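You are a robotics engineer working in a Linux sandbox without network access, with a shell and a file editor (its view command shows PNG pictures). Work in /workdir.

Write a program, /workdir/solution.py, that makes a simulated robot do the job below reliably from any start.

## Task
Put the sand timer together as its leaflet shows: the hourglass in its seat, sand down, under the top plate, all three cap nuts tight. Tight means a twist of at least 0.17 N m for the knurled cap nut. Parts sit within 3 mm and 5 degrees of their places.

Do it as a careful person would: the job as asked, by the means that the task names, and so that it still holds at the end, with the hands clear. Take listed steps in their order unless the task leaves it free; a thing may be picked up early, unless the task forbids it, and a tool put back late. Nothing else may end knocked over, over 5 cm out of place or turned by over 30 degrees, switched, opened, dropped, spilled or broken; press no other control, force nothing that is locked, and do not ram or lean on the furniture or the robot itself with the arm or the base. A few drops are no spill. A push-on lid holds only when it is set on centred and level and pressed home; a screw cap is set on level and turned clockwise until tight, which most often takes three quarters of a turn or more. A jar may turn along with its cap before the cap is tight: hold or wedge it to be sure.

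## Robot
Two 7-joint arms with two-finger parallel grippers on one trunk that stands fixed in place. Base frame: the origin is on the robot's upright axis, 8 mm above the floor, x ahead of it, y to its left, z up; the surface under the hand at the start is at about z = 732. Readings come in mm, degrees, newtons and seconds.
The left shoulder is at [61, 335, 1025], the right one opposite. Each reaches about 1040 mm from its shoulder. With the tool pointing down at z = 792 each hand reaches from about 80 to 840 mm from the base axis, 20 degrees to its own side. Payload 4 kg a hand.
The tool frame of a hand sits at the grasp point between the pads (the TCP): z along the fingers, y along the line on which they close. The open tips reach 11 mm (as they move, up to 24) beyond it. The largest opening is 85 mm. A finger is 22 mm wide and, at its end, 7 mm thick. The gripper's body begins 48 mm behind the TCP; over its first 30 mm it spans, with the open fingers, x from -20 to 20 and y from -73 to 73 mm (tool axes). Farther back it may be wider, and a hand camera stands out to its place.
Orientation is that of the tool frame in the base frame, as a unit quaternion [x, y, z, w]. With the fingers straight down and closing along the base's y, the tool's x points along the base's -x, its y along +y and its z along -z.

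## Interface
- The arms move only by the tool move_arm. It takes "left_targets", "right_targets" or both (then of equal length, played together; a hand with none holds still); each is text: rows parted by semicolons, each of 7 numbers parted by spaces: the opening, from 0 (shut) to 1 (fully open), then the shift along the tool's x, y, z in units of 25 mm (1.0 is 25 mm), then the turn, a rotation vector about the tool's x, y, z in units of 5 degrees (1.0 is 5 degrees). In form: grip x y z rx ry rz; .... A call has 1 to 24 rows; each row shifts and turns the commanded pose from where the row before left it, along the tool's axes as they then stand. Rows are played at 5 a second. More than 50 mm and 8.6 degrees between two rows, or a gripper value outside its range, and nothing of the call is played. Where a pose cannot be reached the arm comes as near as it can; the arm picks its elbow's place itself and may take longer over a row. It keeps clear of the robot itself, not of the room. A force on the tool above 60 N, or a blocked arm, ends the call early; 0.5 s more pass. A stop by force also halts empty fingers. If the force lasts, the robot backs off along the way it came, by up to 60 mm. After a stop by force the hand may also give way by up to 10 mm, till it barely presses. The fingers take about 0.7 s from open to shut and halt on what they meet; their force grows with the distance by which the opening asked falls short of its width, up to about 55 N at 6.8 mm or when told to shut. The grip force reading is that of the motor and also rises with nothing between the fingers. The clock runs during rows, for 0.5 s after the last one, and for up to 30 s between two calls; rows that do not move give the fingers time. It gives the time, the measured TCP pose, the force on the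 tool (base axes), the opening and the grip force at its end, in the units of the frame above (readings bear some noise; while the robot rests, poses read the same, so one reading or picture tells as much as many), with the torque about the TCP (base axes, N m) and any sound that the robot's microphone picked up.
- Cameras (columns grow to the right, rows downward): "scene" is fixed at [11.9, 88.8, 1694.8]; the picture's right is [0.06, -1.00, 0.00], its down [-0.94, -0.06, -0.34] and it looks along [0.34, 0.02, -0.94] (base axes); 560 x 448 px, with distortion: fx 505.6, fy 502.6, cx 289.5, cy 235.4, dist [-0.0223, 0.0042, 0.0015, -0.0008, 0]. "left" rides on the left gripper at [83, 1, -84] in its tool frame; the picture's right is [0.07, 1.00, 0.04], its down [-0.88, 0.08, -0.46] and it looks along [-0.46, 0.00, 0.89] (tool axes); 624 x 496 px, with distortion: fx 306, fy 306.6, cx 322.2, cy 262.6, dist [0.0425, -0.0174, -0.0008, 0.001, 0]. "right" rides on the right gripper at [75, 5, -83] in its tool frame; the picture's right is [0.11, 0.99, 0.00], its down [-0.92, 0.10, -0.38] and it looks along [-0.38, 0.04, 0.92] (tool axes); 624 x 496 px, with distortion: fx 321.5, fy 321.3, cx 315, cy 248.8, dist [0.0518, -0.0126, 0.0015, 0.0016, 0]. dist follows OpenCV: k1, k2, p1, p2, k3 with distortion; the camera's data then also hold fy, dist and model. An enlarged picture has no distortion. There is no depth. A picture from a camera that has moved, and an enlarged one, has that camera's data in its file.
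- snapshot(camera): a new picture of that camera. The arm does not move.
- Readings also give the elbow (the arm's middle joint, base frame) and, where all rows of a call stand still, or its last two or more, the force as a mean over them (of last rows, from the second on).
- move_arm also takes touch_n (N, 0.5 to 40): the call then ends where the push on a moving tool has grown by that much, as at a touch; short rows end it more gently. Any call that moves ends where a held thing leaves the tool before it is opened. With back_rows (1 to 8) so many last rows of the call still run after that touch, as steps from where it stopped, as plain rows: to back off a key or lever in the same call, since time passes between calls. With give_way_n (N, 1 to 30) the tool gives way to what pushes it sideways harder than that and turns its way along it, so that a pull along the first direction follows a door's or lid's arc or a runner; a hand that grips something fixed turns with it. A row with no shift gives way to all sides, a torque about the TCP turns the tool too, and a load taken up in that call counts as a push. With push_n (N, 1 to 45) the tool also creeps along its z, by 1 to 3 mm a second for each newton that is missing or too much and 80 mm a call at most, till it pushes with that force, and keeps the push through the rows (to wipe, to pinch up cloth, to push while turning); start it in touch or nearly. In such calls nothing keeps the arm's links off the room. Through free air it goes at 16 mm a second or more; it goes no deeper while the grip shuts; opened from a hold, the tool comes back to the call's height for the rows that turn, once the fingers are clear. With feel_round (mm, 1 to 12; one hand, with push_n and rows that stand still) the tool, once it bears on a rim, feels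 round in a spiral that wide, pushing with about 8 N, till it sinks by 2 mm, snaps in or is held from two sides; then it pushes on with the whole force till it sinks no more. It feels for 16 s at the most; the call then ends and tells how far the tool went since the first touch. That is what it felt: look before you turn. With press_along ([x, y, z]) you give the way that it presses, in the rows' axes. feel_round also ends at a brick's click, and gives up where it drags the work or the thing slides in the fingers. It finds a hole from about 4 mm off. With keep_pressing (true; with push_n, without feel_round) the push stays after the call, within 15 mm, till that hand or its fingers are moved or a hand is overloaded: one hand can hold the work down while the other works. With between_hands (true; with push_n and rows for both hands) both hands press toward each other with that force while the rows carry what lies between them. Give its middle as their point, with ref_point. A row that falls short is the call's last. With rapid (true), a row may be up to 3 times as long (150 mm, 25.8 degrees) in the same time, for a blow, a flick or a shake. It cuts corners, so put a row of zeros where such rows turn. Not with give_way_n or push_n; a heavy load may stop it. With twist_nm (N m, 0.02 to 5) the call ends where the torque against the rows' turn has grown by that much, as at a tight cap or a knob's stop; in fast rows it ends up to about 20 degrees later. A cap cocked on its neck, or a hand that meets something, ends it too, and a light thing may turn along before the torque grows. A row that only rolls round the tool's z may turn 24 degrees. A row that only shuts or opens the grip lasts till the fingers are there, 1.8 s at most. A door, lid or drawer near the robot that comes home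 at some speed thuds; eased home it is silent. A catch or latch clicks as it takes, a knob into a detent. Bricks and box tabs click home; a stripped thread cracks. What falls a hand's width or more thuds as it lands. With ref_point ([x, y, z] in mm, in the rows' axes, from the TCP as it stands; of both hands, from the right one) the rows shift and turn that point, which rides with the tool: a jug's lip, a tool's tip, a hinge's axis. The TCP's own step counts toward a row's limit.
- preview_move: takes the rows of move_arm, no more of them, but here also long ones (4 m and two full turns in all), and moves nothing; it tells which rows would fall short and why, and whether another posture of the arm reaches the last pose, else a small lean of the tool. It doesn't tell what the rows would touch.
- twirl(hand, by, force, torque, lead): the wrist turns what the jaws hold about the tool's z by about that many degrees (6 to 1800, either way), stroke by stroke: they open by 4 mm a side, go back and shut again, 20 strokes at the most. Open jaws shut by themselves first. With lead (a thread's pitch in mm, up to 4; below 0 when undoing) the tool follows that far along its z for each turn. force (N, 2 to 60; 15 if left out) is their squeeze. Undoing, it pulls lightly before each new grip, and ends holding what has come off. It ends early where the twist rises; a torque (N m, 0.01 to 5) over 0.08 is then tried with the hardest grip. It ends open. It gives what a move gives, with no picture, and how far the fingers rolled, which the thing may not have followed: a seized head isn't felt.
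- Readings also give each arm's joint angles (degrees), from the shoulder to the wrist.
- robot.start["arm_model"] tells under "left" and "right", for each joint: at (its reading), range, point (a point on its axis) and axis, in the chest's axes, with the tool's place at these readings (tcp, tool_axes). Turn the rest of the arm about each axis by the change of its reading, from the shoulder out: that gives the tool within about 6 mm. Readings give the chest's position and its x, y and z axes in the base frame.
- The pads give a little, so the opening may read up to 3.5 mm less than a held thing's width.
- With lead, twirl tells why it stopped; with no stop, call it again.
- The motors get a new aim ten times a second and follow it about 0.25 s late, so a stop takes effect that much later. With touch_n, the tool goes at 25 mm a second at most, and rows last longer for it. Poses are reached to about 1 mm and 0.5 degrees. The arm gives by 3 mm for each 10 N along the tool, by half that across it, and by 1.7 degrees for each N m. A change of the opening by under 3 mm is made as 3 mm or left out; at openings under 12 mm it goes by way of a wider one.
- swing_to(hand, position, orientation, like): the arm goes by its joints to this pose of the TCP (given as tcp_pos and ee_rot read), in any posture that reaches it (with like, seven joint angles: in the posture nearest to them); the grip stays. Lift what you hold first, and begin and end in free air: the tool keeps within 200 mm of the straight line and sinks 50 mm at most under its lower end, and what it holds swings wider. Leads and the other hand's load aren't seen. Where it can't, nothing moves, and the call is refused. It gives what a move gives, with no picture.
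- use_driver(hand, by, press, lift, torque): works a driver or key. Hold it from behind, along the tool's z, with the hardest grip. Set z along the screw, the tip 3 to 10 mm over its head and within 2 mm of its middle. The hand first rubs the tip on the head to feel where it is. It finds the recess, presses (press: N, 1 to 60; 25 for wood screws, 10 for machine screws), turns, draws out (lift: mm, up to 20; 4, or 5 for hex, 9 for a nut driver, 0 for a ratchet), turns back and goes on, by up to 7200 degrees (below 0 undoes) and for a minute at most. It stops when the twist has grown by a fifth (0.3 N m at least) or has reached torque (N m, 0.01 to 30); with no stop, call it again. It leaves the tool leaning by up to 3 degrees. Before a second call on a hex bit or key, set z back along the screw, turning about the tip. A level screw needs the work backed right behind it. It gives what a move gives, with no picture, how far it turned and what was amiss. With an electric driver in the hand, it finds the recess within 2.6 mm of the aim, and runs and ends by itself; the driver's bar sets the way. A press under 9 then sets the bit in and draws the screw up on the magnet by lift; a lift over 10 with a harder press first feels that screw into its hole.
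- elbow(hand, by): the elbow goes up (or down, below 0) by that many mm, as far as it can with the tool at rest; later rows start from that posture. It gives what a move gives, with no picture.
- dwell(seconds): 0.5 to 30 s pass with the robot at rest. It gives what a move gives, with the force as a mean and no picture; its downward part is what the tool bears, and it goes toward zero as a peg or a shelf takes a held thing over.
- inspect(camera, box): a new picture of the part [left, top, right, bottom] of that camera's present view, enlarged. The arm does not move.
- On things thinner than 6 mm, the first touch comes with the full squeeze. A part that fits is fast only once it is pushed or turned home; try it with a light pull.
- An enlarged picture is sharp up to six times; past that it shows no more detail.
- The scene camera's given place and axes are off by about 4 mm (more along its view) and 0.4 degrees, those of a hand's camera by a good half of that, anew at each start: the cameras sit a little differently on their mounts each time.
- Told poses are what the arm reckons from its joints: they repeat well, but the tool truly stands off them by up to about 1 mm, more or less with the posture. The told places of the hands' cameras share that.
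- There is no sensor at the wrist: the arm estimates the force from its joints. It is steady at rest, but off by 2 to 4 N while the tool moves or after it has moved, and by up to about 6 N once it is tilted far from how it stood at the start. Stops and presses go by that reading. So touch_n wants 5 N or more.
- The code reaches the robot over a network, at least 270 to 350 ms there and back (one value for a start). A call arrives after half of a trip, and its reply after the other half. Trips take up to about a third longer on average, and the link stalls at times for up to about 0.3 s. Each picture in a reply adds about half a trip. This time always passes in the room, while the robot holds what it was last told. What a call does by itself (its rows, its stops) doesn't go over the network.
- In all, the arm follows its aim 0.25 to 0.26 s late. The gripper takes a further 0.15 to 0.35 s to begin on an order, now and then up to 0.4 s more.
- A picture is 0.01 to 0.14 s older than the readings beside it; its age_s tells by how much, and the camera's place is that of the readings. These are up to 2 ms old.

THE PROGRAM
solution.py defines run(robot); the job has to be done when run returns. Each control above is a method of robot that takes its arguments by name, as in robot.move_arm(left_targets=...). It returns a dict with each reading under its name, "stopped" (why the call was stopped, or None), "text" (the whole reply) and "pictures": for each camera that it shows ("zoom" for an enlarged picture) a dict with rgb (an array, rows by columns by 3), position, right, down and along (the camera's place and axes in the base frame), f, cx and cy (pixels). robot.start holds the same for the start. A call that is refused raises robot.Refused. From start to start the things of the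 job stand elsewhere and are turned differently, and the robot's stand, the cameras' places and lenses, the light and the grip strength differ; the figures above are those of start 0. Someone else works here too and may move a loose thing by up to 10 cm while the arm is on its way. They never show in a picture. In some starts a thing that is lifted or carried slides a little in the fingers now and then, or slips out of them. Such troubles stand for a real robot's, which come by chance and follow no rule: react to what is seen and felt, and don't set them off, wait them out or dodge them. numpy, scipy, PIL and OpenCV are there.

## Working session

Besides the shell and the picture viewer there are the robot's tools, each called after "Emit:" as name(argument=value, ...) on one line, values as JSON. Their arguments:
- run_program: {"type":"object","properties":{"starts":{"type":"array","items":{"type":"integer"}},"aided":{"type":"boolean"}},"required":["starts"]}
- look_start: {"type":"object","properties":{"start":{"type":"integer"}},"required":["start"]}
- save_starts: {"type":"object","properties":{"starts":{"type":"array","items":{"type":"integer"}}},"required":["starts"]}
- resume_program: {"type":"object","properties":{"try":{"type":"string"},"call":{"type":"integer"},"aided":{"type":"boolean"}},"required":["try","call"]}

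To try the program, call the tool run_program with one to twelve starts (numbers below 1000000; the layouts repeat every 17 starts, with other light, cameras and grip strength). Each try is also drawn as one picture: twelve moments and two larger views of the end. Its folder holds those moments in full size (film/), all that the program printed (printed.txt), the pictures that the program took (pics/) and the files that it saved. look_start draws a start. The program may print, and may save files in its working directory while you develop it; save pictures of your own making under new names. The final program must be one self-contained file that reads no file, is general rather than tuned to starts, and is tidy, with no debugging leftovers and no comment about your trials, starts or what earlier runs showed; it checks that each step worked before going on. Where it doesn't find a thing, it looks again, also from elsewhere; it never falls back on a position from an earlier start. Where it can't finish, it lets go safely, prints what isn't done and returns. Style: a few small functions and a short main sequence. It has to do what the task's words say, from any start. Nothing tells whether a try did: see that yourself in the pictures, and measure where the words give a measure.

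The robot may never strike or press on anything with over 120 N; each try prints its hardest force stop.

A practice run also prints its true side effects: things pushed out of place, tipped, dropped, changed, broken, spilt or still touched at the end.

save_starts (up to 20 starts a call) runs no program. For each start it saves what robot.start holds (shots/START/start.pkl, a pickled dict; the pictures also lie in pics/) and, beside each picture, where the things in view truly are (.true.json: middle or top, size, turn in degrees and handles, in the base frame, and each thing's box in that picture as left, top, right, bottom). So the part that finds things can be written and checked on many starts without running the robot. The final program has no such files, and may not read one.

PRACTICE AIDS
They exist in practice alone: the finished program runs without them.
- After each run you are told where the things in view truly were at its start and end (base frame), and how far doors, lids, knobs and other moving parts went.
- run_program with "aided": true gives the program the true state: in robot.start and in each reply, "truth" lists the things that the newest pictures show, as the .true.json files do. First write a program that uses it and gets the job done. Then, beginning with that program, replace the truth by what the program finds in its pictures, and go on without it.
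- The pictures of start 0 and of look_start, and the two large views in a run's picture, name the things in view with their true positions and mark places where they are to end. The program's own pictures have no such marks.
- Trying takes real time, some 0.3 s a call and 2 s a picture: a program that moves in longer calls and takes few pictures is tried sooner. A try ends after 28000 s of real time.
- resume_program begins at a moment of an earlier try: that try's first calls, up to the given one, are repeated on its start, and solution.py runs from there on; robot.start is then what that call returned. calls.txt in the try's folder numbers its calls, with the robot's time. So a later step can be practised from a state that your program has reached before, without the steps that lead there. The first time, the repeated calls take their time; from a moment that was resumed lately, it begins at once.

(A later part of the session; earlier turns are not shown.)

View /workdir/runs/026_start10/film.png

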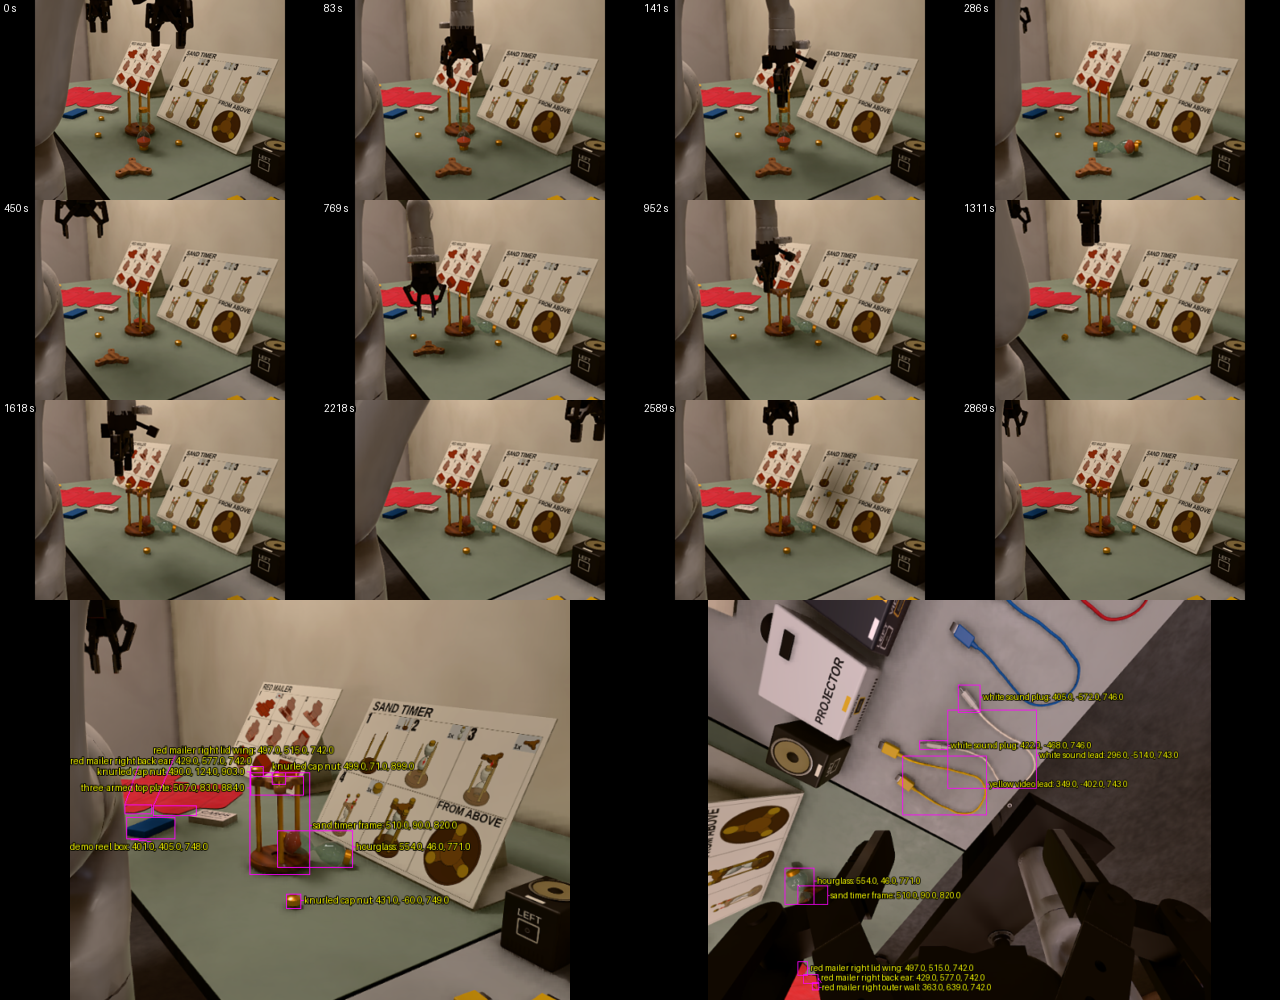

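```bash
cd /workdir; ls dev runs | head -150; wc -l dev/p[0-9]*.py; cat dev/build.sh; cat dev/lg.sh
```

```text
dev:
S.py
a.png
b.png
build.sh
cam.py
collect.py
dbg.py
drop.py
ed.py
flip.py
lg.sh
lib0.py
m0.png
m1.png
mont.py
off.py
p0_head.py
p1_models.py
p2_view.py
p3_vision.py
p4_arm.py
p5_bench.py
p6_handling.py
p7_steps.py
ramp.py
recheck.py
replay.py
shape.py
t1.py
t10.py
t11.py
t12.py
t13.py
t14.py
t15.py
t16.py
t17.py
t18.py
t19.py
t2.py
t20.py
t3.py
t4.py
t5.py
t6.py
t7.py
t8.py
t9.py
truth.py

runs:
002_start10
003_start6
005_start3
006_start3
007_start3
008_start3
009_start3
010_start3
011_start3
012_start3
013_start0
014_start18
014_start19
014_start21
014_start22
014_start24
014_start25
014_start26
014_start28
014_start30
014_start31
014_start32
014_start33
015_start0
015_start1
015_start3
016_start3
016_start34
016_start35
016_start47
016_start49
017_start3
017_start34
017_start35
018_start1
018_start3
019_start1
019_start3
020_start36
020_start37
020_start38
020_start39
020_start40
020_start41
020_start42
020_start43
020_start44
020_start45
020_start46
020_start50
021_start38
022_start38
023_start38
024_start38
025_start10
025_start2
025_start5
025_start7
026_start10
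026_start12
026_start14
026_start5
   90 dev/p0_head.py
  130 dev/p1_models.py
   52 dev/p2_view.py
  209 dev/p3_vision.py
  121 dev/p4_arm.py
  205 dev/p5_bench.py
  142 dev/p6_handling.py
  206 dev/p7_steps.py
 1155 total
#!/bin/bash
cd /workdir && cat dev/p[0-9]*.py "$@" > solution.py && python3 -c "import ast;ast.parse(open('solution.py').read())" && wc -l solution.py
#!/bin/bash
grep -v "inspect$\|snapshot$" /workdir/runs/$1/log.txt | sed 's/  */ /g; s/\[ /[/g; s/ \]/]/g'
```

```bash
cd /workdir/dev; cat p0*.py p1*.py p2*.py p3*.py
```

```text
"""Assemble the sand timer: hourglass into its seat, top plate on, three cap nuts tight.

Lengths are in mm and angles in degrees. Poses are 4 x 4 matrices in the base frame.
"""
import itertools
from dataclasses import dataclass

import cv2
import numpy as np
from numpy.linalg import inv, norm
from scipy.ndimage import distance_transform_edt, gaussian_filter1d, map_coordinates, maximum_filter1d, uniform_filter1d
from scipy.spatial import KDTree
from scipy.spatial.transform import Rotation

TABLE_GUESS = 740.0    # where the search begins; the true height is measured
TIP = 23.5             # the nearly shut fingertips lie this far beyond the TCP
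WRIST = 309.0          # the wrist's centre lies this far behind the TCP
FULL_OPEN = 85.0
ROWS = 24              # the most that one call takes
CRUISE = 245.0         # TCP height over the table that clears the frame
CLUTTER = 100.0        # things that are not part of the job are taken to be this high
TOUCH, BUMP = 6, 10    # N: a touch that is looked for, and one that is not expected
TIGHT = 0.25           # N m, with a margin over the 0.17 asked for
PITCH = 0.8
UP = np.array([0.0, 0.0, 1.0])


class Trouble(Exception):
    """A step did not go as planned."""


# ---------------------------------------------------------------- geometry

def toward(angle):
    return np.array([np.cos(np.radians(angle)), np.sin(np.radians(angle)), 0.0])


def bearing(vector):
    return np.degrees(np.arctan2(vector[1], vector[0]))


def apart(points, place):
    """Level distance."""
    return norm((points - place)[..., :2], axis=-1)


def wrap(angle, period=360.0):
    return (angle + period / 2) % period - period / 2


def rigid(shift=(0, 0, 0), turn=(0, 0, 0)):
    pose = np.eye(4)
    pose[:3, :3] = Rotation.from_rotvec(turn, degrees=True).as_matrix()
    pose[:3, 3] = shift
    return pose


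def apply(pose, points):
    return np.asarray(points, float) @ pose[:3, :3].T + pose[:3, 3]


def between(first, second):
    """Shift and turn that lead from one pose to another, in the axes of the first."""
    step = inv(first) @ second
    return step[:3, 3], Rotation.from_matrix(step[:3, :3]).as_rotvec(degrees=True)


def raised(pose, by):
    return rigid(UP * by) @ pose


def at_height(pose, z):
    return raised(pose, z - pose[2, 3])


def backed(pose, by):
    return pose @ rigid((0, 0, -by))


def hand_pose(point, heading, lean=0.0):
    """Fingers down, camera on the side of `heading`; `lean` swings the fingers that way."""
    return rigid(point, UP * heading) @ rigid(turn=(180, 0, 0)) @ rigid(turn=(0, lean, 0))


def heading_of(pose):
    return bearing(pose[:3, 1]) + 90


def lean_of(pose):
    return np.degrees(np.arctan2(pose[2, 0], -pose[2, 2]))


# ---------------------------------------------------------------- models

def lathe(*profile, at=(0, 0)):
    """A convex solid as its level circles (x, y, z, radius), from pairs of height and radius."""
    return [(at[0], at[1], z, radius) for z, radius in profile]


def plate_arm(angle):
    corners = [out * toward(angle) + side * toward(angle + 90) for out in (18, 43) for side in (-2, 2)]
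    return [circle for at in corners for circle in lathe((0, 7.5), (11.6, 7.5), (12.6, 6.5), at=at)]


def rings(circles, count):
    ring = np.array([toward(angle) for angle in np.arange(count) * 360 / count])
    return np.vstack([(x, y, z) + radius * ring for x, y, z, radius in circles])


@dataclass(eq=False)
class Kind:
    """A kind of part at scale 1, with its origin at the middle of its underside."""
    name: str
    pieces: list           # convex solids of wood, brass or sand
    sections: tuple        # heights at which it is told from other things
    three_fold: bool       # else it is round
    width: float = 0       # between the fingers
    grasps: tuple = ()     # how far down the fingers may come
    sink: float = 0        # how far it goes down onto or into its place
    bore: tuple = ()       # the hole in its underside: its radius and the least contrast of its rim
    glass: tuple = ()      # clear solids, which matter only as obstacles

    def __post_init__(self):
        self.outlines = [rings(piece, 48) for piece in self.pieces]
        self.surface = np.vstack([rings(np.linspace(low, high, 2 + int(norm(np.subtract(high, low)) / 8)), 16)
                                  for piece in (*self.pieces, *self.glass) for low, high in zip(piece, piece[1:])])
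        self.height = self.surface[:, 2].max()


POST_ANGLES = (0, 120, 240)
POSTS = [40 * toward(angle) for angle in POST_ANGLES]
SEAT, BASE_TOP, WAIST, SHOULDER, PLATE_TOP, STUD_TIP = 12.4, 17.2, 77.0, 138.7, 151.3, 159.0

FRAME = Kind("frame", [lathe((3, 53.3), (13.5, 53.3), (BASE_TOP, 49))]
             + [lathe((BASE_TOP, 4.5), (SHOULDER, 4.5), at=post) for post in POSTS]
             + [lathe((SHOULDER, 2.35), (157.3, 2.35), (STUD_TIP, 1), at=post) for post in POSTS],
             sections=(9, 9, 60, 90, 120), three_fold=True, width=9.0)
HOURGLASS = Kind("hourglass", [lathe((118.8, 13.5), (128.7, 13.5), (130, 12.7)), lathe((0, 13.5), (11, 13.5)),
                               lathe((11, 12), (18, 18.4), (26.2, 20.7), (28.7, 21.1))],
                 sections=(25, 124), three_fold=False, width=26.2, grasps=(UP * 119.5,), sink=BASE_TOP - SEAT,
                 glass=(lathe((11, 13), (30, 22), (45, 18), (65, 4)), lathe((65, 4), (85, 18), (100, 22), (119, 13))))
PLATE = Kind("top plate", [lathe((0, 22.2), (11.6, 22.2), (12.6, 21.2))] + [plate_arm(angle) for angle in POST_ANGLES],
             sections=(6,), three_fold=True, width=19.2, grasps=tuple(post + UP * 2.5 for post in POSTS),
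             sink=STUD_TIP - SHOULDER, bore=(14.5, 0.1))
NUT = Kind("cap nut", [lathe((0, 6.6), (3.1, 6.6)),
                       lathe((3, 6.6), (3.9, 10.65), (12.3, 10.65), (14.6, 8), (16, 4), (16.4, 0.1))],
           sections=(8,), three_fold=False, width=20.6, grasps=(UP * 3,), sink=3, bore=(3, 0.3))


@dataclass(eq=False)
class Part:
    kind: Kind
    local: np.ndarray       # its pose on its carrier, or in the base frame if it has none
    scale: float = 1.0
    carrier: object = None  # the arm that holds it, or the frame that it sits on

    @property
    def pose(self):
        return self.carrier.pose @ self.local if self.carrier else self.local

    @property
    def place(self):
        return self.pose[:3, 3]

    @property
    def yaw(self):
        return bearing(self.pose[:3, 0])

    @property
    def upright(self):
        """1 if it stands, 0 if it lies on its side and -1 if it is upside down."""
        return round(self.pose[2, 2])

    @property
    def middle(self):
        return self.at(UP * self.kind.height / 2)

    @property
    def surface(self):
        return self.at(self.kind.surface)

    @property
    def foot(self):
        return np.append(self.middle[:2], self.surface[:, 2].min())

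    def at(self, points):
        return apply(self.pose, self.scale * np.asarray(points))

    def hand_to(self, carrier):
        self.local = inv(carrier.pose) @ self.pose if carrier else self.pose
        self.carrier = carrier


def resting(kind, scale, place, turned):
    """A part, turned as this pose is, that rests on a place."""
    part = Part(kind, turned, scale)
    return Part(kind, rigid(place - (part.place if kind is FRAME else part.foot)) @ turned, scale)


def standing(kind):
    return [rigid(turn=UP * yaw) for yaw in range(0, 120, 6 if kind.three_fold else 120)]


def lying(step):
    return [rigid(turn=UP * yaw) @ rigid(turn=(0, -90, 0)) for yaw in range(0, 360, step)]


def hand_boxes(opening):
    """The hand as boxes (middle, half size) in the tool frame. Its camera sees the first seven."""
    fingers = [((0, side * (opening / 2 + y), z), half) for side in (1, -1) for y, z, half in
               ((3.8, 2.5, (11, 3.8, 21)), (6.5, -3, (11, 6.5, 15)), (15, -32, (19, 15, 14)))]
    return np.array(fingers + [((0, 0, -65), (20, 68, 20)), ((0, 0, -170), (25, 38, 95)), ((0, 0, -170), (38, 25, 95)),
                               ((24, 0, -103), (79, 20, 25)), ((58, 0, -155), (22, 48, 20)), ((0, 0, -310), (50, 50, 55))])


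def clearance(poses, opening, points):
    """How near the hand comes to the points in any of these poses."""
    boxes = hand_boxes(opening)
    local = np.vstack([apply(inv(pose), points) for pose in poses])
    return norm(np.maximum(abs(local[:, None] - boxes[:, 0]) - boxes[:, 1], 0), axis=-1).min()
# ---------------------------------------------------------------- pictures

def table_colour(rgb):
    """The table is the greenest of the large, lit surfaces."""
    pixels = rgb[::4, ::4].reshape(-1, 3)
    lit = pixels[pixels.min(1) >= 0.5 * np.percentile(pixels.min(1), 85)] + 1
    tint = lit[:, 1] / lit[:, 0]
    return np.median(lit[tint >= np.percentile(tint, 60)], 0)


class View:
    """One picture of a hand's camera, with where the camera and the hand stood."""

    def __init__(self, picture, arm):
        self.arm, self.tool, self.opening = arm, arm.pose, arm.width
        self.rgb = np.asarray(picture["rgb"], np.float32)
        self.colour = self.rgb / table_colour(self.rgb)
        self.excess = self.colour @ np.float32([1, -0.85, -0.15])
        self.warmth = self.excess / np.maximum(self.colour.sum(-1) + 0.3, 1.5)
        self.told = np.eye(4)
        self.told[:3] = np.transpose([picture[k] for k in ("right", "down", "along", "position")])
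        self.focal = np.array([picture["f"], picture.get("fy", picture["f"])])
        self.centre = np.array([picture["cx"], picture["cy"]])
        self.dist = picture.get("dist", np.zeros(5))
        self.size = np.array(self.rgb.shape[1::-1])
        self.solid = np.where(self.cover([]), np.nan, np.clip((self.warmth - 0.04) / 0.05, 0, 1))

    def project(self, points):
        local = apply(inv(self.told @ self.arm.camera_error), points)
        depth = np.maximum(local[..., 2], 0.4 * np.hypot(local[..., 0], local[..., 1]) + 1)
        x, y = local[..., 0] / depth, local[..., 1] / depth
        k1, k2, p1, p2, _ = self.dist
        r2 = np.minimum(x * x + y * y, 2.5)
        gain = 1 + k1 * r2 + k2 * r2 * r2 + 2 * (p1 * y + p2 * x)
        return np.stack([x * gain + p2 * r2, y * gain + p1 * r2], -1) * self.focal + self.centre

    def sample(self, image, pixels):
        """The image at these pixels; nan outside."""
        return map_coordinates(image, [pixels[..., 1], pixels[..., 0]], np.float32, order=1, cval=np.nan)

    def pixels_per_mm(self, point):
        return self.focal[0] / norm(point - self.told[:3, 3])

    def cover(self, parts):
        """1 where the picture shows the hand or one of these parts."""
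        corners = np.array(list(itertools.product((-1, 1), repeat=3)))
        clouds = [apply(self.tool, middle + corners * (half + 1)) for middle, half in hand_boxes(self.opening)[:7]]
        clouds += [part.at(cloud) for part in parts for cloud in part.kind.outlines]
        mask = np.zeros(self.warmth.shape, np.uint8)
        for cloud in clouds:
            cv2.fillConvexPoly(mask, cv2.convexHull(self.project(cloud).round().astype(np.int32)), 1)
        return mask


# ---------------------------------------------------------------- measuring

def silhouette(part, view):
    """Evenly spaced model points on the outlines of a part's pieces, with their normals in the picture."""
    spacing = max(3.0, 1.2 * view.pixels_per_mm(part.place))
    points, normals = [], []
    for cloud in part.kind.outlines:
        pixels = view.project(part.at(cloud))
        hull = cv2.convexHull(pixels.astype(np.float32), returnPoints=False)[:, 0]
        hull = np.append(hull, hull[0])
        edges = np.diff(pixels[hull], axis=0)
        lengths = norm(edges, axis=1) + 1e-9
        ends = np.append(0, np.cumsum(lengths))
        marks = np.arange(0, ends[-1], spacing)
        points.append(np.transpose([np.interp(marks, ends, axis) for axis in cloud[hull].T]))
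        normals.append((edges[:, ::-1] * (1, -1) / lengths[:, None])[np.searchsorted(ends, marks, "right") - 1])
    return np.vstack(points), np.vstack(normals)


def match_edges(part, view, cover, reach):
    """Pair the free stretches of a part's outline with warm-to-plain edges within `reach` mm.

    Also tells where an edge was found, and where none could be because all is warm there.
    """
    points, normals = silhouette(part, view)
    pixels, zoom = view.project(part.at(points)), view.pixels_per_mm(part.place)
    free = sum(view.sample(cover, pixels + out * normals) for out in (2.5, 3 + 1.5 * zoom)) == 0
    points, normals, pixels = points[free], normals[free], pixels[free]
    span = max(2.5, reach * zoom)
    steps = np.arange(-span - 5, span + 5, 0.5)
    lines = pixels[:, None] + steps[:, None] * normals[:, None]
    slope = -gaussian_filter1d(view.sample(view.excess, lines), 2, order=1)
    warmth = uniform_filter1d(np.nan_to_num(view.sample(view.warmth, lines)), 5)
    inner, outer = np.roll(warmth, 6, 1), np.roll(warmth, -8, 1)
    valid = (abs(steps) <= span) & (outer < 0.065) & (inner > outer + 0.025)
    best = np.argmax(np.nan_to_num(slope) * valid * (2 - (steps / span) ** 2), 1)
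    found = valid[np.arange(len(best)), best]
    hidden = ~found & (warmth[:, abs(steps - 1) < 3].min(1) > 0.065)
    return points, normals, pixels + steps[best, None] * normals, max(0.8, 0.3 * zoom), found, hidden


def adjust(change, slack, parts, views, scene, reach):
    """Find the change, of about `slack` in size, that lays the parts' outlines on the pictures' edges.

    Tells for each point of the outline whether it then has an edge under it, and whether it is hidden.
    """
    def misfit(amount):
        change(amount * slack)
        return np.concatenate([((view.project(part.at(points)) - edges) * normals).sum(1) / tolerance
                               for part, view, points, normals, edges, tolerance, *_ in pairs])

    amount, unit = np.zeros(len(slack)), np.eye(len(slack))
    for radius in np.geomspace(reach, 1.2, 6):
        covers = [view.cover(scene) for view in views]
        pairs = [(part, view, *match_edges(part, view, cover, radius))
                 for part in parts for view, cover in zip(views, covers)]
        found, hidden = np.hstack([pair[-2:] for pair in pairs])
        error, step = misfit(amount), np.zeros(len(slack))
        slopes = np.transpose([misfit(amount + 0.001 * nudge) - error for nudge in unit]) / 0.001
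        for softness in (radius, radius, radius / 2, radius / 2, 1, 1):
            weight = 0.1 * found / (1 + ((error + slopes @ step) / max(softness, 1)) ** 2)
            step = -np.linalg.solve(slopes.T * weight @ slopes + unit, slopes.T * weight @ error + amount)
        amount += step
        error = misfit(amount)
    return found & (abs(error) < 2.5), hidden


def moved(pose, change):
    return pose @ rigid(change[:3], change[3:6])


def fit(part, views, scene, slack, reach, resize=False, excuse=0.0):
    """Refine a part's pose; `slack` is the doubt in its three shifts and three turns.

    Gives the share of its outline that lies on edges; `excuse` is the share of hidden points left out of the count.
    """
    def change(by):
        part.local, part.scale = moved(pose, by), scale + by[6]

    pose, scale = part.local, part.scale
    riders = [other for other in scene if other.carrier is part]
    on_edge, hidden = adjust(change, (*slack, 0.05 * resize), [part] + riders, views, scene, reach)
    return on_edge.sum() / max(len(on_edge) - excuse * hidden.sum(), 12)


def level_slack(part, shift):
    """The slack of a part that can only slide and turn on a level face."""
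    up = abs(part.pose[2, :3]).round()
    return (*shift * (1 - up), *10 * up)


def shows_bore(part, view):
    """Whether the upper face of a part shows the rim of the hole that belongs underneath."""
    radius, contrast = part.kind.bore
    circles = lathe(*[(part.kind.height / 2, radius + out) for out in np.arange(-1.5, 1.6, 0.2)])
    pixels = view.project(part.middle + part.scale * rings(circles, 36))
    shade = view.sample(np.log(cv2.blur(view.rgb.sum(-1), (3, 3)) + 20), pixels).reshape(-1, 36)
    return np.median(abs(shade[3:] - shade[:-3]).max(0)) > contrast


def calibrate(frame, views, sized=False):
    """Find how the cameras sit on the hands, and with it the frame's pose, and its height and size unless `sized`."""
    def change(by):
        frame.local, frame.scale = moved(pose, by), scale + by[6]
        for arm, error, part in zip(arms, errors, by[7:].reshape(-1, 6)):
            arm.camera_error = moved(error, part)

    arms = list({view.arm.side: view.arm for view in views}.values())
    pose, scale, errors = frame.local, frame.scale, [arm.camera_error for arm in arms]
    slack = (10, 10, 0 if sized else 10, 0, 0, 10, 0 if sized else 0.05) + (1.5, 1.5, 2.5, 0.2, 0.2, 0.2) * len(arms)
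    adjust(change, slack, [frame], views, [frame], 5)


# ---------------------------------------------------------------- searching the table

CELL = 2.5
LEAFLET_SLOPE = 1.96
LEAFLET_FACE = [(z / LEAFLET_SLOPE, y, z) for y in range(-225, 226, 15) for z in range(0, 271, 15)]
GRID = np.stack(np.meshgrid(np.arange(150, 950, CELL), np.arange(-500, 500, CELL), 0, indexing="ij"), -1)[:, :, 0]


def layer(views, z):
    """How surely each cell of the grid holds something warm at this height: most views have to agree."""
    seen = np.sort([view.sample(view.solid, view.project(GRID + UP * z)) for view in views], 0)
    count = np.isfinite(seen).sum(0)
    return np.nan_to_num(np.take_along_axis(seen, count[None] // 4, 0)[0]) * (count > 1)


def stencil(part, height):
    """A filter that answers to the part's section at this height with nothing warm around it."""
    inside = np.zeros((65, 65), np.float32)
    for cloud in part.kind.outlines:
        points = part.at(cloud)
        if points[:, 2].min() < height < points[:, 2].max():
            corners = ((points[:, 1::-1] / CELL + 32) * 8).round().astype(np.int32)
            cv2.fillConvexPoly(inside, cv2.convexHull(corners), 1, shift=3)
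    distance = distance_transform_edt(1 - inside) * CELL
    around, inside = (distance > 2.5) & (distance < 9), cv2.blur(inside, (3, 3)) ** 3
    return inside / inside.sum() - around / around.sum()


def search(kind, turns, views, floor, scale, allowed):
    """The likeliest poses of a kind of part that rests at this height, turned in one of these ways; best first."""
    guesses = [resting(kind, scale, UP * floor, turned) for turned in turns]
    heights = guesses[0].at(np.outer(kind.sections, UP))[:, 2]
    layers = [layer(views, z) for z in heights]
    scores = allowed * np.mean([[cv2.filter2D(cells, -1, stencil(guess, z)) for guess in guesses]
                                for cells, z in zip(layers, heights)], 0)
    for _ in range(12 if kind is NUT else 5):
        which, *cell = np.unravel_index(scores.argmax(), scores.shape)
        place = GRID[tuple(cell)]
        yield Part(kind, rigid(place) @ guesses[which].pose, scale)
        scores[:, apart(GRID, place) < 16] = 0


def off_the_posts(glass, frame):
    """In the frame only the hourglass's cap shows well. One that is too near a post for the bulb means a lean."""
    cap = glass.at(UP * HOURGLASS.height)
    post = min(frame.at(POSTS), key=lambda post: apart(post, cap))
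    if apart(post, cap) < 24.5 * glass.scale:
        glass.local = rigid(cap, 12 * toward(bearing(post - cap) + 90)) @ rigid(-cap) @ glass.local
    return glass


def find(kind, views, frame, allowed):
    """A part of this kind on the allowed cells, if the views show one: on the table, propped up or in the frame."""
    table, inside = frame.place[2], apart(GRID, frame.place) < 58 * frame.scale
    ways = [(turns, table, ~inside, 0) for turns in (standing(kind), lying(8))]
    if kind is HOURGLASS:
        ways += [(standing(kind), table + BASE_TOP * frame.scale, inside, (0, 0, 4, 0, 0, 0)),
                 (lying(8), table + 8, True, (8, 0, 0, 0, 12, 0))]
    if kind is PLATE:
        ways += [(standing(kind), table + 8, True, (0, 0, 8, 12, 12, 0))]
    best, found = 0.85, None
    for turns, floor, zone, freedom in ways:
        for trial in search(kind, turns, views, floor, frame.scale, allowed & zone):
            score = fit(trial, views, [frame, trial], np.add(level_slack(trial, 5), freedom), 6)
            if score > best and apart(GRID[allowed & zone], trial.middle).min(initial=np.inf) < CELL:
                best, found = score, off_the_posts(trial, frame) if zone is inside else trial
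            if best > 0.93:
                return found
    return found


def free_room(views, table):
    """For each cell, the distance to the nearest one that does not look like bare table."""
    bare, seen = 0, 0
    for view in views:
        colour = cv2.blur(view.colour, (3, 3))
        plain = (np.ptp(colour, axis=-1) < 0.06) & (abs(colour.mean(-1) - 1) < 0.45)
        sample = view.sample(plain + 0 * view.solid, view.project(GRID + UP * table))
        bare, seen = bare + np.nan_to_num(sample), seen + np.isfinite(sample)
    return CELL * distance_transform_edt(cv2.blur(bare / (seen + 0.5), (3, 3)) > 0.4)


def find_leaflet(room, table):
    """The middle of the leaflet's front edge, where the bare table ends, with x pointing into it."""
    offsets = GRID[:181, :181] - GRID[90, 90]
    yaws, scores = range(-30, 31, 2), []
    for yaw in yaws:
        across, along = offsets @ toward(yaw), abs(offsets @ toward(yaw + 90))
        footprint = (along < 212) * ((abs(across + 20) < 20) - 0.5 * (abs(across - 60) < 60))
        scores.append(cv2.filter2D(np.float32(room > 0), -1, footprint, borderType=cv2.BORDER_CONSTANT))
    which, *cell = np.unravel_index(np.argmax(scores), np.shape(scores))
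    return rigid(GRID[tuple(cell)] + UP * table, UP * yaws[which])
```

```bash
cd /workdir/dev; cat p4*.py p5*.py
```

```text
# ---------------------------------------------------------------- arms

class Arm:
    """One arm with its gripper and camera."""

    def __init__(self, robot, side):
        start = robot.start
        self.robot, self.side, self.reading = robot, side, start
        self.sign = 1 if side == "left" else -1
        self.shoulder = np.add(start["chest position"], start["arm_model"][side]["point"][1])
        self.aim, self.opening, self.grasp_lean = self.pose, FULL_OPEN, 0
        self.camera_error = np.eye(4)
        self.first_view = View(start["pictures"][side], self)
        self.mount = inv(self.pose) @ self.first_view.told

    def read(self, name):
        return self.reading[f"{self.side}_{name}"]

    @property
    def pose(self):
        return rigid(self.read("tcp_pos"), Rotation.from_quat(self.read("ee_rot")).as_rotvec(degrees=True))

    @property
    def width(self):
        return self.read("gripper_width")

    def outward(self, place):
        return bearing(place - self.shoulder)

    def stretch(self, pose):
        """From the shoulder to the wrist."""
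        return apply(pose, (0, 0, -WRIST)) - self.shoulder

    def twist(self, pose):
        """Roughly how far the last joint stands from its middle."""
        return wrap(heading_of(pose) - bearing(self.stretch(pose)))

    def likes(self, pose, twist=125):
        stretch = self.stretch(pose)
        return norm(stretch[:2]) > 275 and norm(stretch) < 712 and abs(self.twist(pose)) <= twist

    def path(self, poses, step, turn=8.2):
        """Short steps along straight legs through the poses, turning the way that the wrist allows."""
        path, joint = [self.aim], -self.sign * self.read("joint angles")[6]
        twist = joint + wrap(self.twist(self.aim) - joint)
        for begin, goal in zip((self.aim, *poses), poses):
            spin = wrap(heading_of(goal) - heading_of(begin))
            twist += spin - wrap(bearing(self.stretch(goal)) - bearing(self.stretch(begin)))
            if abs(spin) > 5:
                spin, twist = spin + wrap(twist) - twist, wrap(twist)
            shift, tilt = goal[:3, 3] - begin[:3, 3], between(rigid(turn=UP * spin) @ begin, goal)[1]
            count = int(max(norm(shift) / step, np.hypot(spin, norm(tilt)) / turn)) + 1
            for share in np.arange(1, count + 1) / count:
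                path.append(rigid(turn=UP * spin * share) @ begin @ rigid(turn=tilt * share))
                path[-1][:3, 3] = begin[:3, 3] + shift * share
        return path

    def targets(self, path):
        steps = [between(first, second) for first, second in zip(path, path[1:])]
        rows = [(self.opening / FULL_OPEN, *shift / 25, *turn / 5) for shift, turn in steps]
        return {f"{self.side}_targets": "; ".join(" ".join(f"{value:.5f}" for value in row) for row in rows)}

    def reaches(self, *poses):
        path = self.path(poses, 35)
        path = [path[round(index)] for index in np.linspace(0, len(path) - 1, min(len(path), ROWS + 1))]
        return "short" not in self.robot.preview_move(**self.targets(path))["text"]

    def swing(self, pose, posture):
        quaternion = Rotation.from_matrix(pose[:3, :3]).as_quat().tolist()
        self.reading = self.robot.swing_to(hand=self.side, position=pose[:3, 3].tolist(), orientation=quaternion, like=posture)
        self.aim = self.pose if self.reading["stopped"] else pose

    def move(self, *poses, step=35.0, touch=None):
        """Go through the poses. With `touch` (N), stop at a touch and tell whether there was one."""
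        path, options = self.path(poses, step), {"touch_n": touch} if touch else {}
        for first in range(0, len(path) - 1, ROWS):
            self.reading = self.robot.move_arm(**self.targets(path[first:first + ROWS + 1]), **options)
            why = self.reading["stopped"]
            if why or "out of reach" in self.reading["text"]:
                self.aim = self.pose
                if touch and why and "as was asked" in why:
                    return True
                raise Trouble(f"the {self.side} arm did not arrive: {why or 'out of reach'}")
        self.aim = poses[-1]
        return False

    def creep(self, *poses):
        """Go slowly through the poses, each leg making up for the error that the last one left."""
        for pose in poses:
            aim = pose @ inv(self.pose) @ self.aim
            if self.move(backed(aim, 5), backed(aim, 2.5), aim, step=5, touch=BUMP):
                raise Trouble(f"the {self.side} hand met something on its way")

    def feel(self, depth):
        """Go straight down until something is touched. Tells whether it was."""
        return self.move(raised(self.aim, -depth), step=max(1.5, depth / (ROWS - 1)), touch=TOUCH)

    def screw(self, angle):
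        """Turn what lies between the jaws clockwise. Tells whether it came tight."""
        self.reading = self.robot.twirl(hand=self.side, by=angle, force=20, torque=TIGHT, lead=PITCH)
        self.aim, self.opening = self.pose, self.width
        return "rose to the torque asked" in self.reading["text"]

    def jaws(self, opening):
        self.opening = opening
        self.move(*[self.aim] * 3)

    def snapshot(self):
        return View(self.robot.snapshot(camera=self.side)["pictures"][self.side], self)

    def close_up(self, points):
        """An enlarged picture that takes in the points."""
        lens = self.first_view
        pixels = lens.project(apply(lens.tool @ inv(self.pose), points))
        low, high = (np.clip(v, 0, lens.size) for v in (pixels.min(0), pixels.max(0)))
        half = lens.size / 2 * np.clip(np.max((high - low + 36) / lens.size), 1 / 6, 0.98)
        middle = np.clip((low + high) / 2, half, lens.size - half)
        box = [int(round(v)) for v in (*(middle - half), *(middle + half))]
        return View(self.robot.inspect(camera=self.side, box=box)["pictures"]["zoom"], self)


# ---------------------------------------------------------------- the bench

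STATIONS = (((360, 320, 90), (340, 120, 75), (560, 120, 75), (580, 320, 90)),
            ((470, 440, 90), (300, 200, 40), (450, 10, 20), (610, 220, 20)))


class Bench:
    """What is known of the arms, the parts and their surroundings."""

    def __init__(self, robot):
        self.robot, self.arms = robot, [Arm(robot, "left"), Arm(robot, "right")]
        self.worker, self.helper = self.arms
        self.parts = [Part(kind, rigid(UP * TABLE_GUESS)) for kind in (FRAME, HOURGLASS, PLATE, NUT, NUT, NUT)]
        self.frame, self.hourglass, self.plate, *self.nuts = self.parts
        self.views = self.leaflet = self.room = self.clutter = None
        self.measured, self.finished, self.missing = False, [], []

    @property
    def table(self):
        return self.frame.place[2]

    def load(self, arm):
        return next((part for part in self.parts if part.carrier is arm), None)

    def obstacles(self, but=None):
        parts = [part.surface for part in self.parts if part not in (but, *self.missing)]
        return np.vstack([apply(self.leaflet, LEAFLET_FACE), self.clutter, *parts])

    def above(self, pose):
        return at_height(pose, max(pose[2, 3], self.table + CRUISE))

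    def approach(self, pose):
        """The way down to a pose, ending along its fingers."""
        return [at_height(backed(pose, 90), self.table + CRUISE), backed(pose, 80), backed(pose, 40), pose]


def lowest_pass(bench, arm, pose):
    """How low the hand can carry its load over the place of this pose."""
    load = bench.load(arm)
    points = bench.obstacles(but=load)
    points = points[np.argsort(apart(points, pose[:3, 3]))[:2500]]
    tree = KDTree(points)
    for z in bench.table + np.arange(CRUISE, 60, -15):
        lower = at_height(pose, z - 15)
        body = apply(lower @ load.local, load.scale * load.kind.surface[::3])
        if min(tree.query(body)[0].min(), body[:, 2].min() - bench.table, clearance([lower], arm.width, points)) < 25:
            break
    return z


def glass_route(bench, arm, goal):
    """The hourglass keeps off the frame, except to pass between two posts."""
    glass, frame = bench.hourglass, bench.frame
    start, end = (apply(pose @ glass.local, UP * glass.scale * HOURGLASS.height) for pose in (arm.aim, goal))
    first, last = (bearing(point - frame.place) for point in (start, end))
    points, radius, top = [start], 85 * frame.scale, bench.table + 180 * frame.scale
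    if apart(start, frame.place) < 35:
        points, first = [frame.place], last - wrap(last - frame.yaw - 60, 120)
    elif apart(end, frame.place) < 35:
        last = first - wrap(first - frame.yaw - 60, 120)
    if min(apart(np.linspace(start, end), frame.place)) < radius:
        points += [frame.place + radius * toward(first + turn) for turn in np.linspace(0, wrap(last - first), 7)]
    return [raised(arm.aim, top - start[2])] + [rigid((*point[:2], top) - end) @ goal for point in (*points, end)]


def route(bench, arm, goal):
    """The way to over a pose. A load is carried no higher than the things under it require."""
    if not bench.load(arm):
        return [bench.above(arm.aim), bench.above(goal)]
    if bench.load(arm) is bench.hourglass:
        return glass_route(bench, arm, goal)
    path = arm.path([at_height(goal, arm.aim[2, 3])], 27, 16)
    heights = maximum_filter1d([lowest_pass(bench, arm, pose) for pose in path], 3)
    return [at_height(pose, z) for pose, z in zip(path, heights)]


def travel(bench, arm, goal):
    arm.move(*route(bench, arm, goal), step=14 if bench.load(arm) else 35)


def park(bench, arm):
    """Bring an arm aside and into its easiest posture."""
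    place = hand_pose((380, arm.sign * 520, TABLE_GUESS + 340), arm.sign * 60)
    if not np.allclose(arm.aim, place):
        arm.move(bench.above(arm.aim))
        arm.move(place if arm.reaches(place) else raised(arm.aim, 40))
        arm.swing(place, [-25, 8, 5, 91, 0, 80, -30])


def make_way(bench, arm):
    park(bench, next(other for other in bench.arms if other is not arm))


def locate(bench, arm, part, slack=None, reach=6):
    """Take a close look at a part and correct its pose."""
    before, view = part.local, arm.close_up(part.surface)
    if fit(part, [view], bench.parts, slack or level_slack(part, 4), reach, excuse=0.7) < 0.6:
        part.local = before
        raise Trouble(f"the {part.kind.name} is not where it was expected")
    return view


def free_spot(bench, arm, pose, near, turns=(0,), suits=lambda goal: True):
    """Bring a hand's pose from over the origin to roomy, bare table that the worker can reach."""
    places, obstacles = GRID[::8, ::8].reshape(-1, 3) + UP * bench.table, bench.obstacles(but=bench.load(arm))
    room = np.minimum(bench.room[::8, ::8].ravel(), apart(places, bench.frame.place) - 90)
    score = np.minimum(room, 80) - apart(places, near) / 20
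    usable = (room > 30) & (abs(apart(places, bench.worker.shoulder) - 470) < 140)
    for place, turn in itertools.product(places[usable][np.argsort(-score[usable])], turns):
        way = bench.approach(rigid(place, UP * (arm.outward(place) - arm.sign * turn)) @ pose)
        roomy = all(map(arm.likes, way)) and clearance(way, 45, obstacles) > 10
        if roomy and suits(way[-1]) and arm.reaches(*route(bench, arm, way[-1]), *way[1:]):
            return way[-1]
    raise Trouble("there is no free spot on the table")


def find_frame(bench):
    """Tells whether the survey's views show the frame."""
    frame, views, known = bench.frame, bench.views, bench.measured
    for trial in search(FRAME, standing(FRAME), views, bench.table, frame.scale, True):
        riders = [Part(part.kind, part.local, part.scale, trial) for part in bench.finished if part.kind is not NUT]
        if fit(trial, views, [trial, *riders], (10, 10, 0 if known else 10, 0, 0, 10), 10, resize=not known) > 0.6:
            frame.local = rigid(trial.place, UP * (frame.yaw + wrap(trial.yaw - frame.yaw, 120)))
            frame.scale = trial.scale
            if not known:
                calibrate(frame, views)
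            return True
    return False


def find_parts(bench):
    """Find the leaflet, the loose parts and the things around them in the survey's views."""
    views, frame = bench.views, bench.frame
    bench.room, bench.missing = free_room(views, bench.table), []
    bench.leaflet = find_leaflet(bench.room, bench.table)
    depth, along, _ = np.moveaxis(apply(inv(bench.leaflet), GRID), -1, 0)
    beside = abs(along) > 215
    allowed, unknown = beside | (depth < 0), beside & (bench.room == 0) & (apart(GRID, frame.place) > 85)
    loose = [part for part in bench.parts[1:] if part not in bench.finished]
    for part in sorted(loose, key=lambda part: part.carrier is frame):
        found = find(part.kind, views, frame, allowed)
        if found:
            part.local, part.scale, part.carrier = found.local, found.scale, None
            allowed &= KDTree(part.surface[:, :2]).query(GRID[..., :2], distance_upper_bound=8)[0] > 8
            unknown &= apart(GRID, part.middle) > 85
        elif part.carrier is not frame:
            bench.missing.append(part)
    if norm(bench.hourglass.place - frame.at(UP * SEAT)) < 3:
        bench.hourglass.local, bench.hourglass.carrier = rigid(UP * SEAT * frame.scale), frame
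    bench.clutter = GRID[::8, ::8][unknown[::8, ::8]] + UP * (bench.table + CLUTTER)


def survey(bench):
    """Look over the table with both hands; where something is missing, from more places."""
    bench.views = []
    for stations in STATIONS:
        for arm in bench.arms:
            make_way(bench, arm)
            arm.opening = FULL_OPEN
            for x, y, heading in stations:
                travel(bench, arm, hand_pose((x, arm.sign * y, TABLE_GUESS + 335), arm.sign * heading))
                bench.views.append(arm.snapshot())
        if find_frame(bench):
            find_parts(bench)
            if not bench.missing or stations is STATIONS[-1]:
                return
    raise Trouble("the frame was not found")


def touch_height(bench, arm, pose):
    """How high the shut fingertips stand when they touch what lies at about this pose; the lower of two tries."""
    arm.opening, heights = 0, []
    travel(bench, arm, pose)
    for _ in range(2):
        arm.creep(raised(pose, 16))
        if not arm.feel(34):
            raise Trouble(f"the {arm.side} hand felt nothing under it")
        heights.append(arm.pose[2, 3] - TIP)
        arm.move(raised(pose, 25))
    return min(heights)


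def measure(bench):
    """Let the nearer hand look at the frame from all round and feel the heights of a stud and of the table."""
    frame = bench.frame
    bench.worker, bench.helper = sorted(bench.arms, key=lambda arm: apart(arm.shoulder, frame.place))
    arm, views = bench.worker, []
    outward = arm.outward(frame.place)
    make_way(bench, arm)
    for turn, height in ((115, 150), (0, 150), (-120, 150), (-120, 55), (0, 55), (115, 55)):
        heading = outward + arm.sign * turn
        arm.move(hand_pose(frame.at(UP * STUD_TIP) + UP * height - 25 * toward(heading if height < 100 else outward), heading))
        views.append(locate(bench, arm, frame))
    calibrate(frame, views)
    stud = frame.at(POSTS[0] + UP * STUD_TIP) + 3.5 * toward(outward + 90)
    top = touch_height(bench, arm, hand_pose(stud + UP * TIP, outward))
    table = touch_height(bench, arm, free_spot(bench, arm, hand_pose(UP * TIP, 0), frame.place))
    scale = (top - table) / STUD_TIP
    if abs(scale - frame.scale) > 0.025:
        raise Trouble("touch and sight do not agree on the frame's size")
    error = table - bench.table
    for part in bench.parts:
        part.local, part.scale = raised(part.local, error), scale
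    calibrate(frame, views + [view for view in bench.views if view.arm is bench.helper], sized=True)
    bench.measured = True
```

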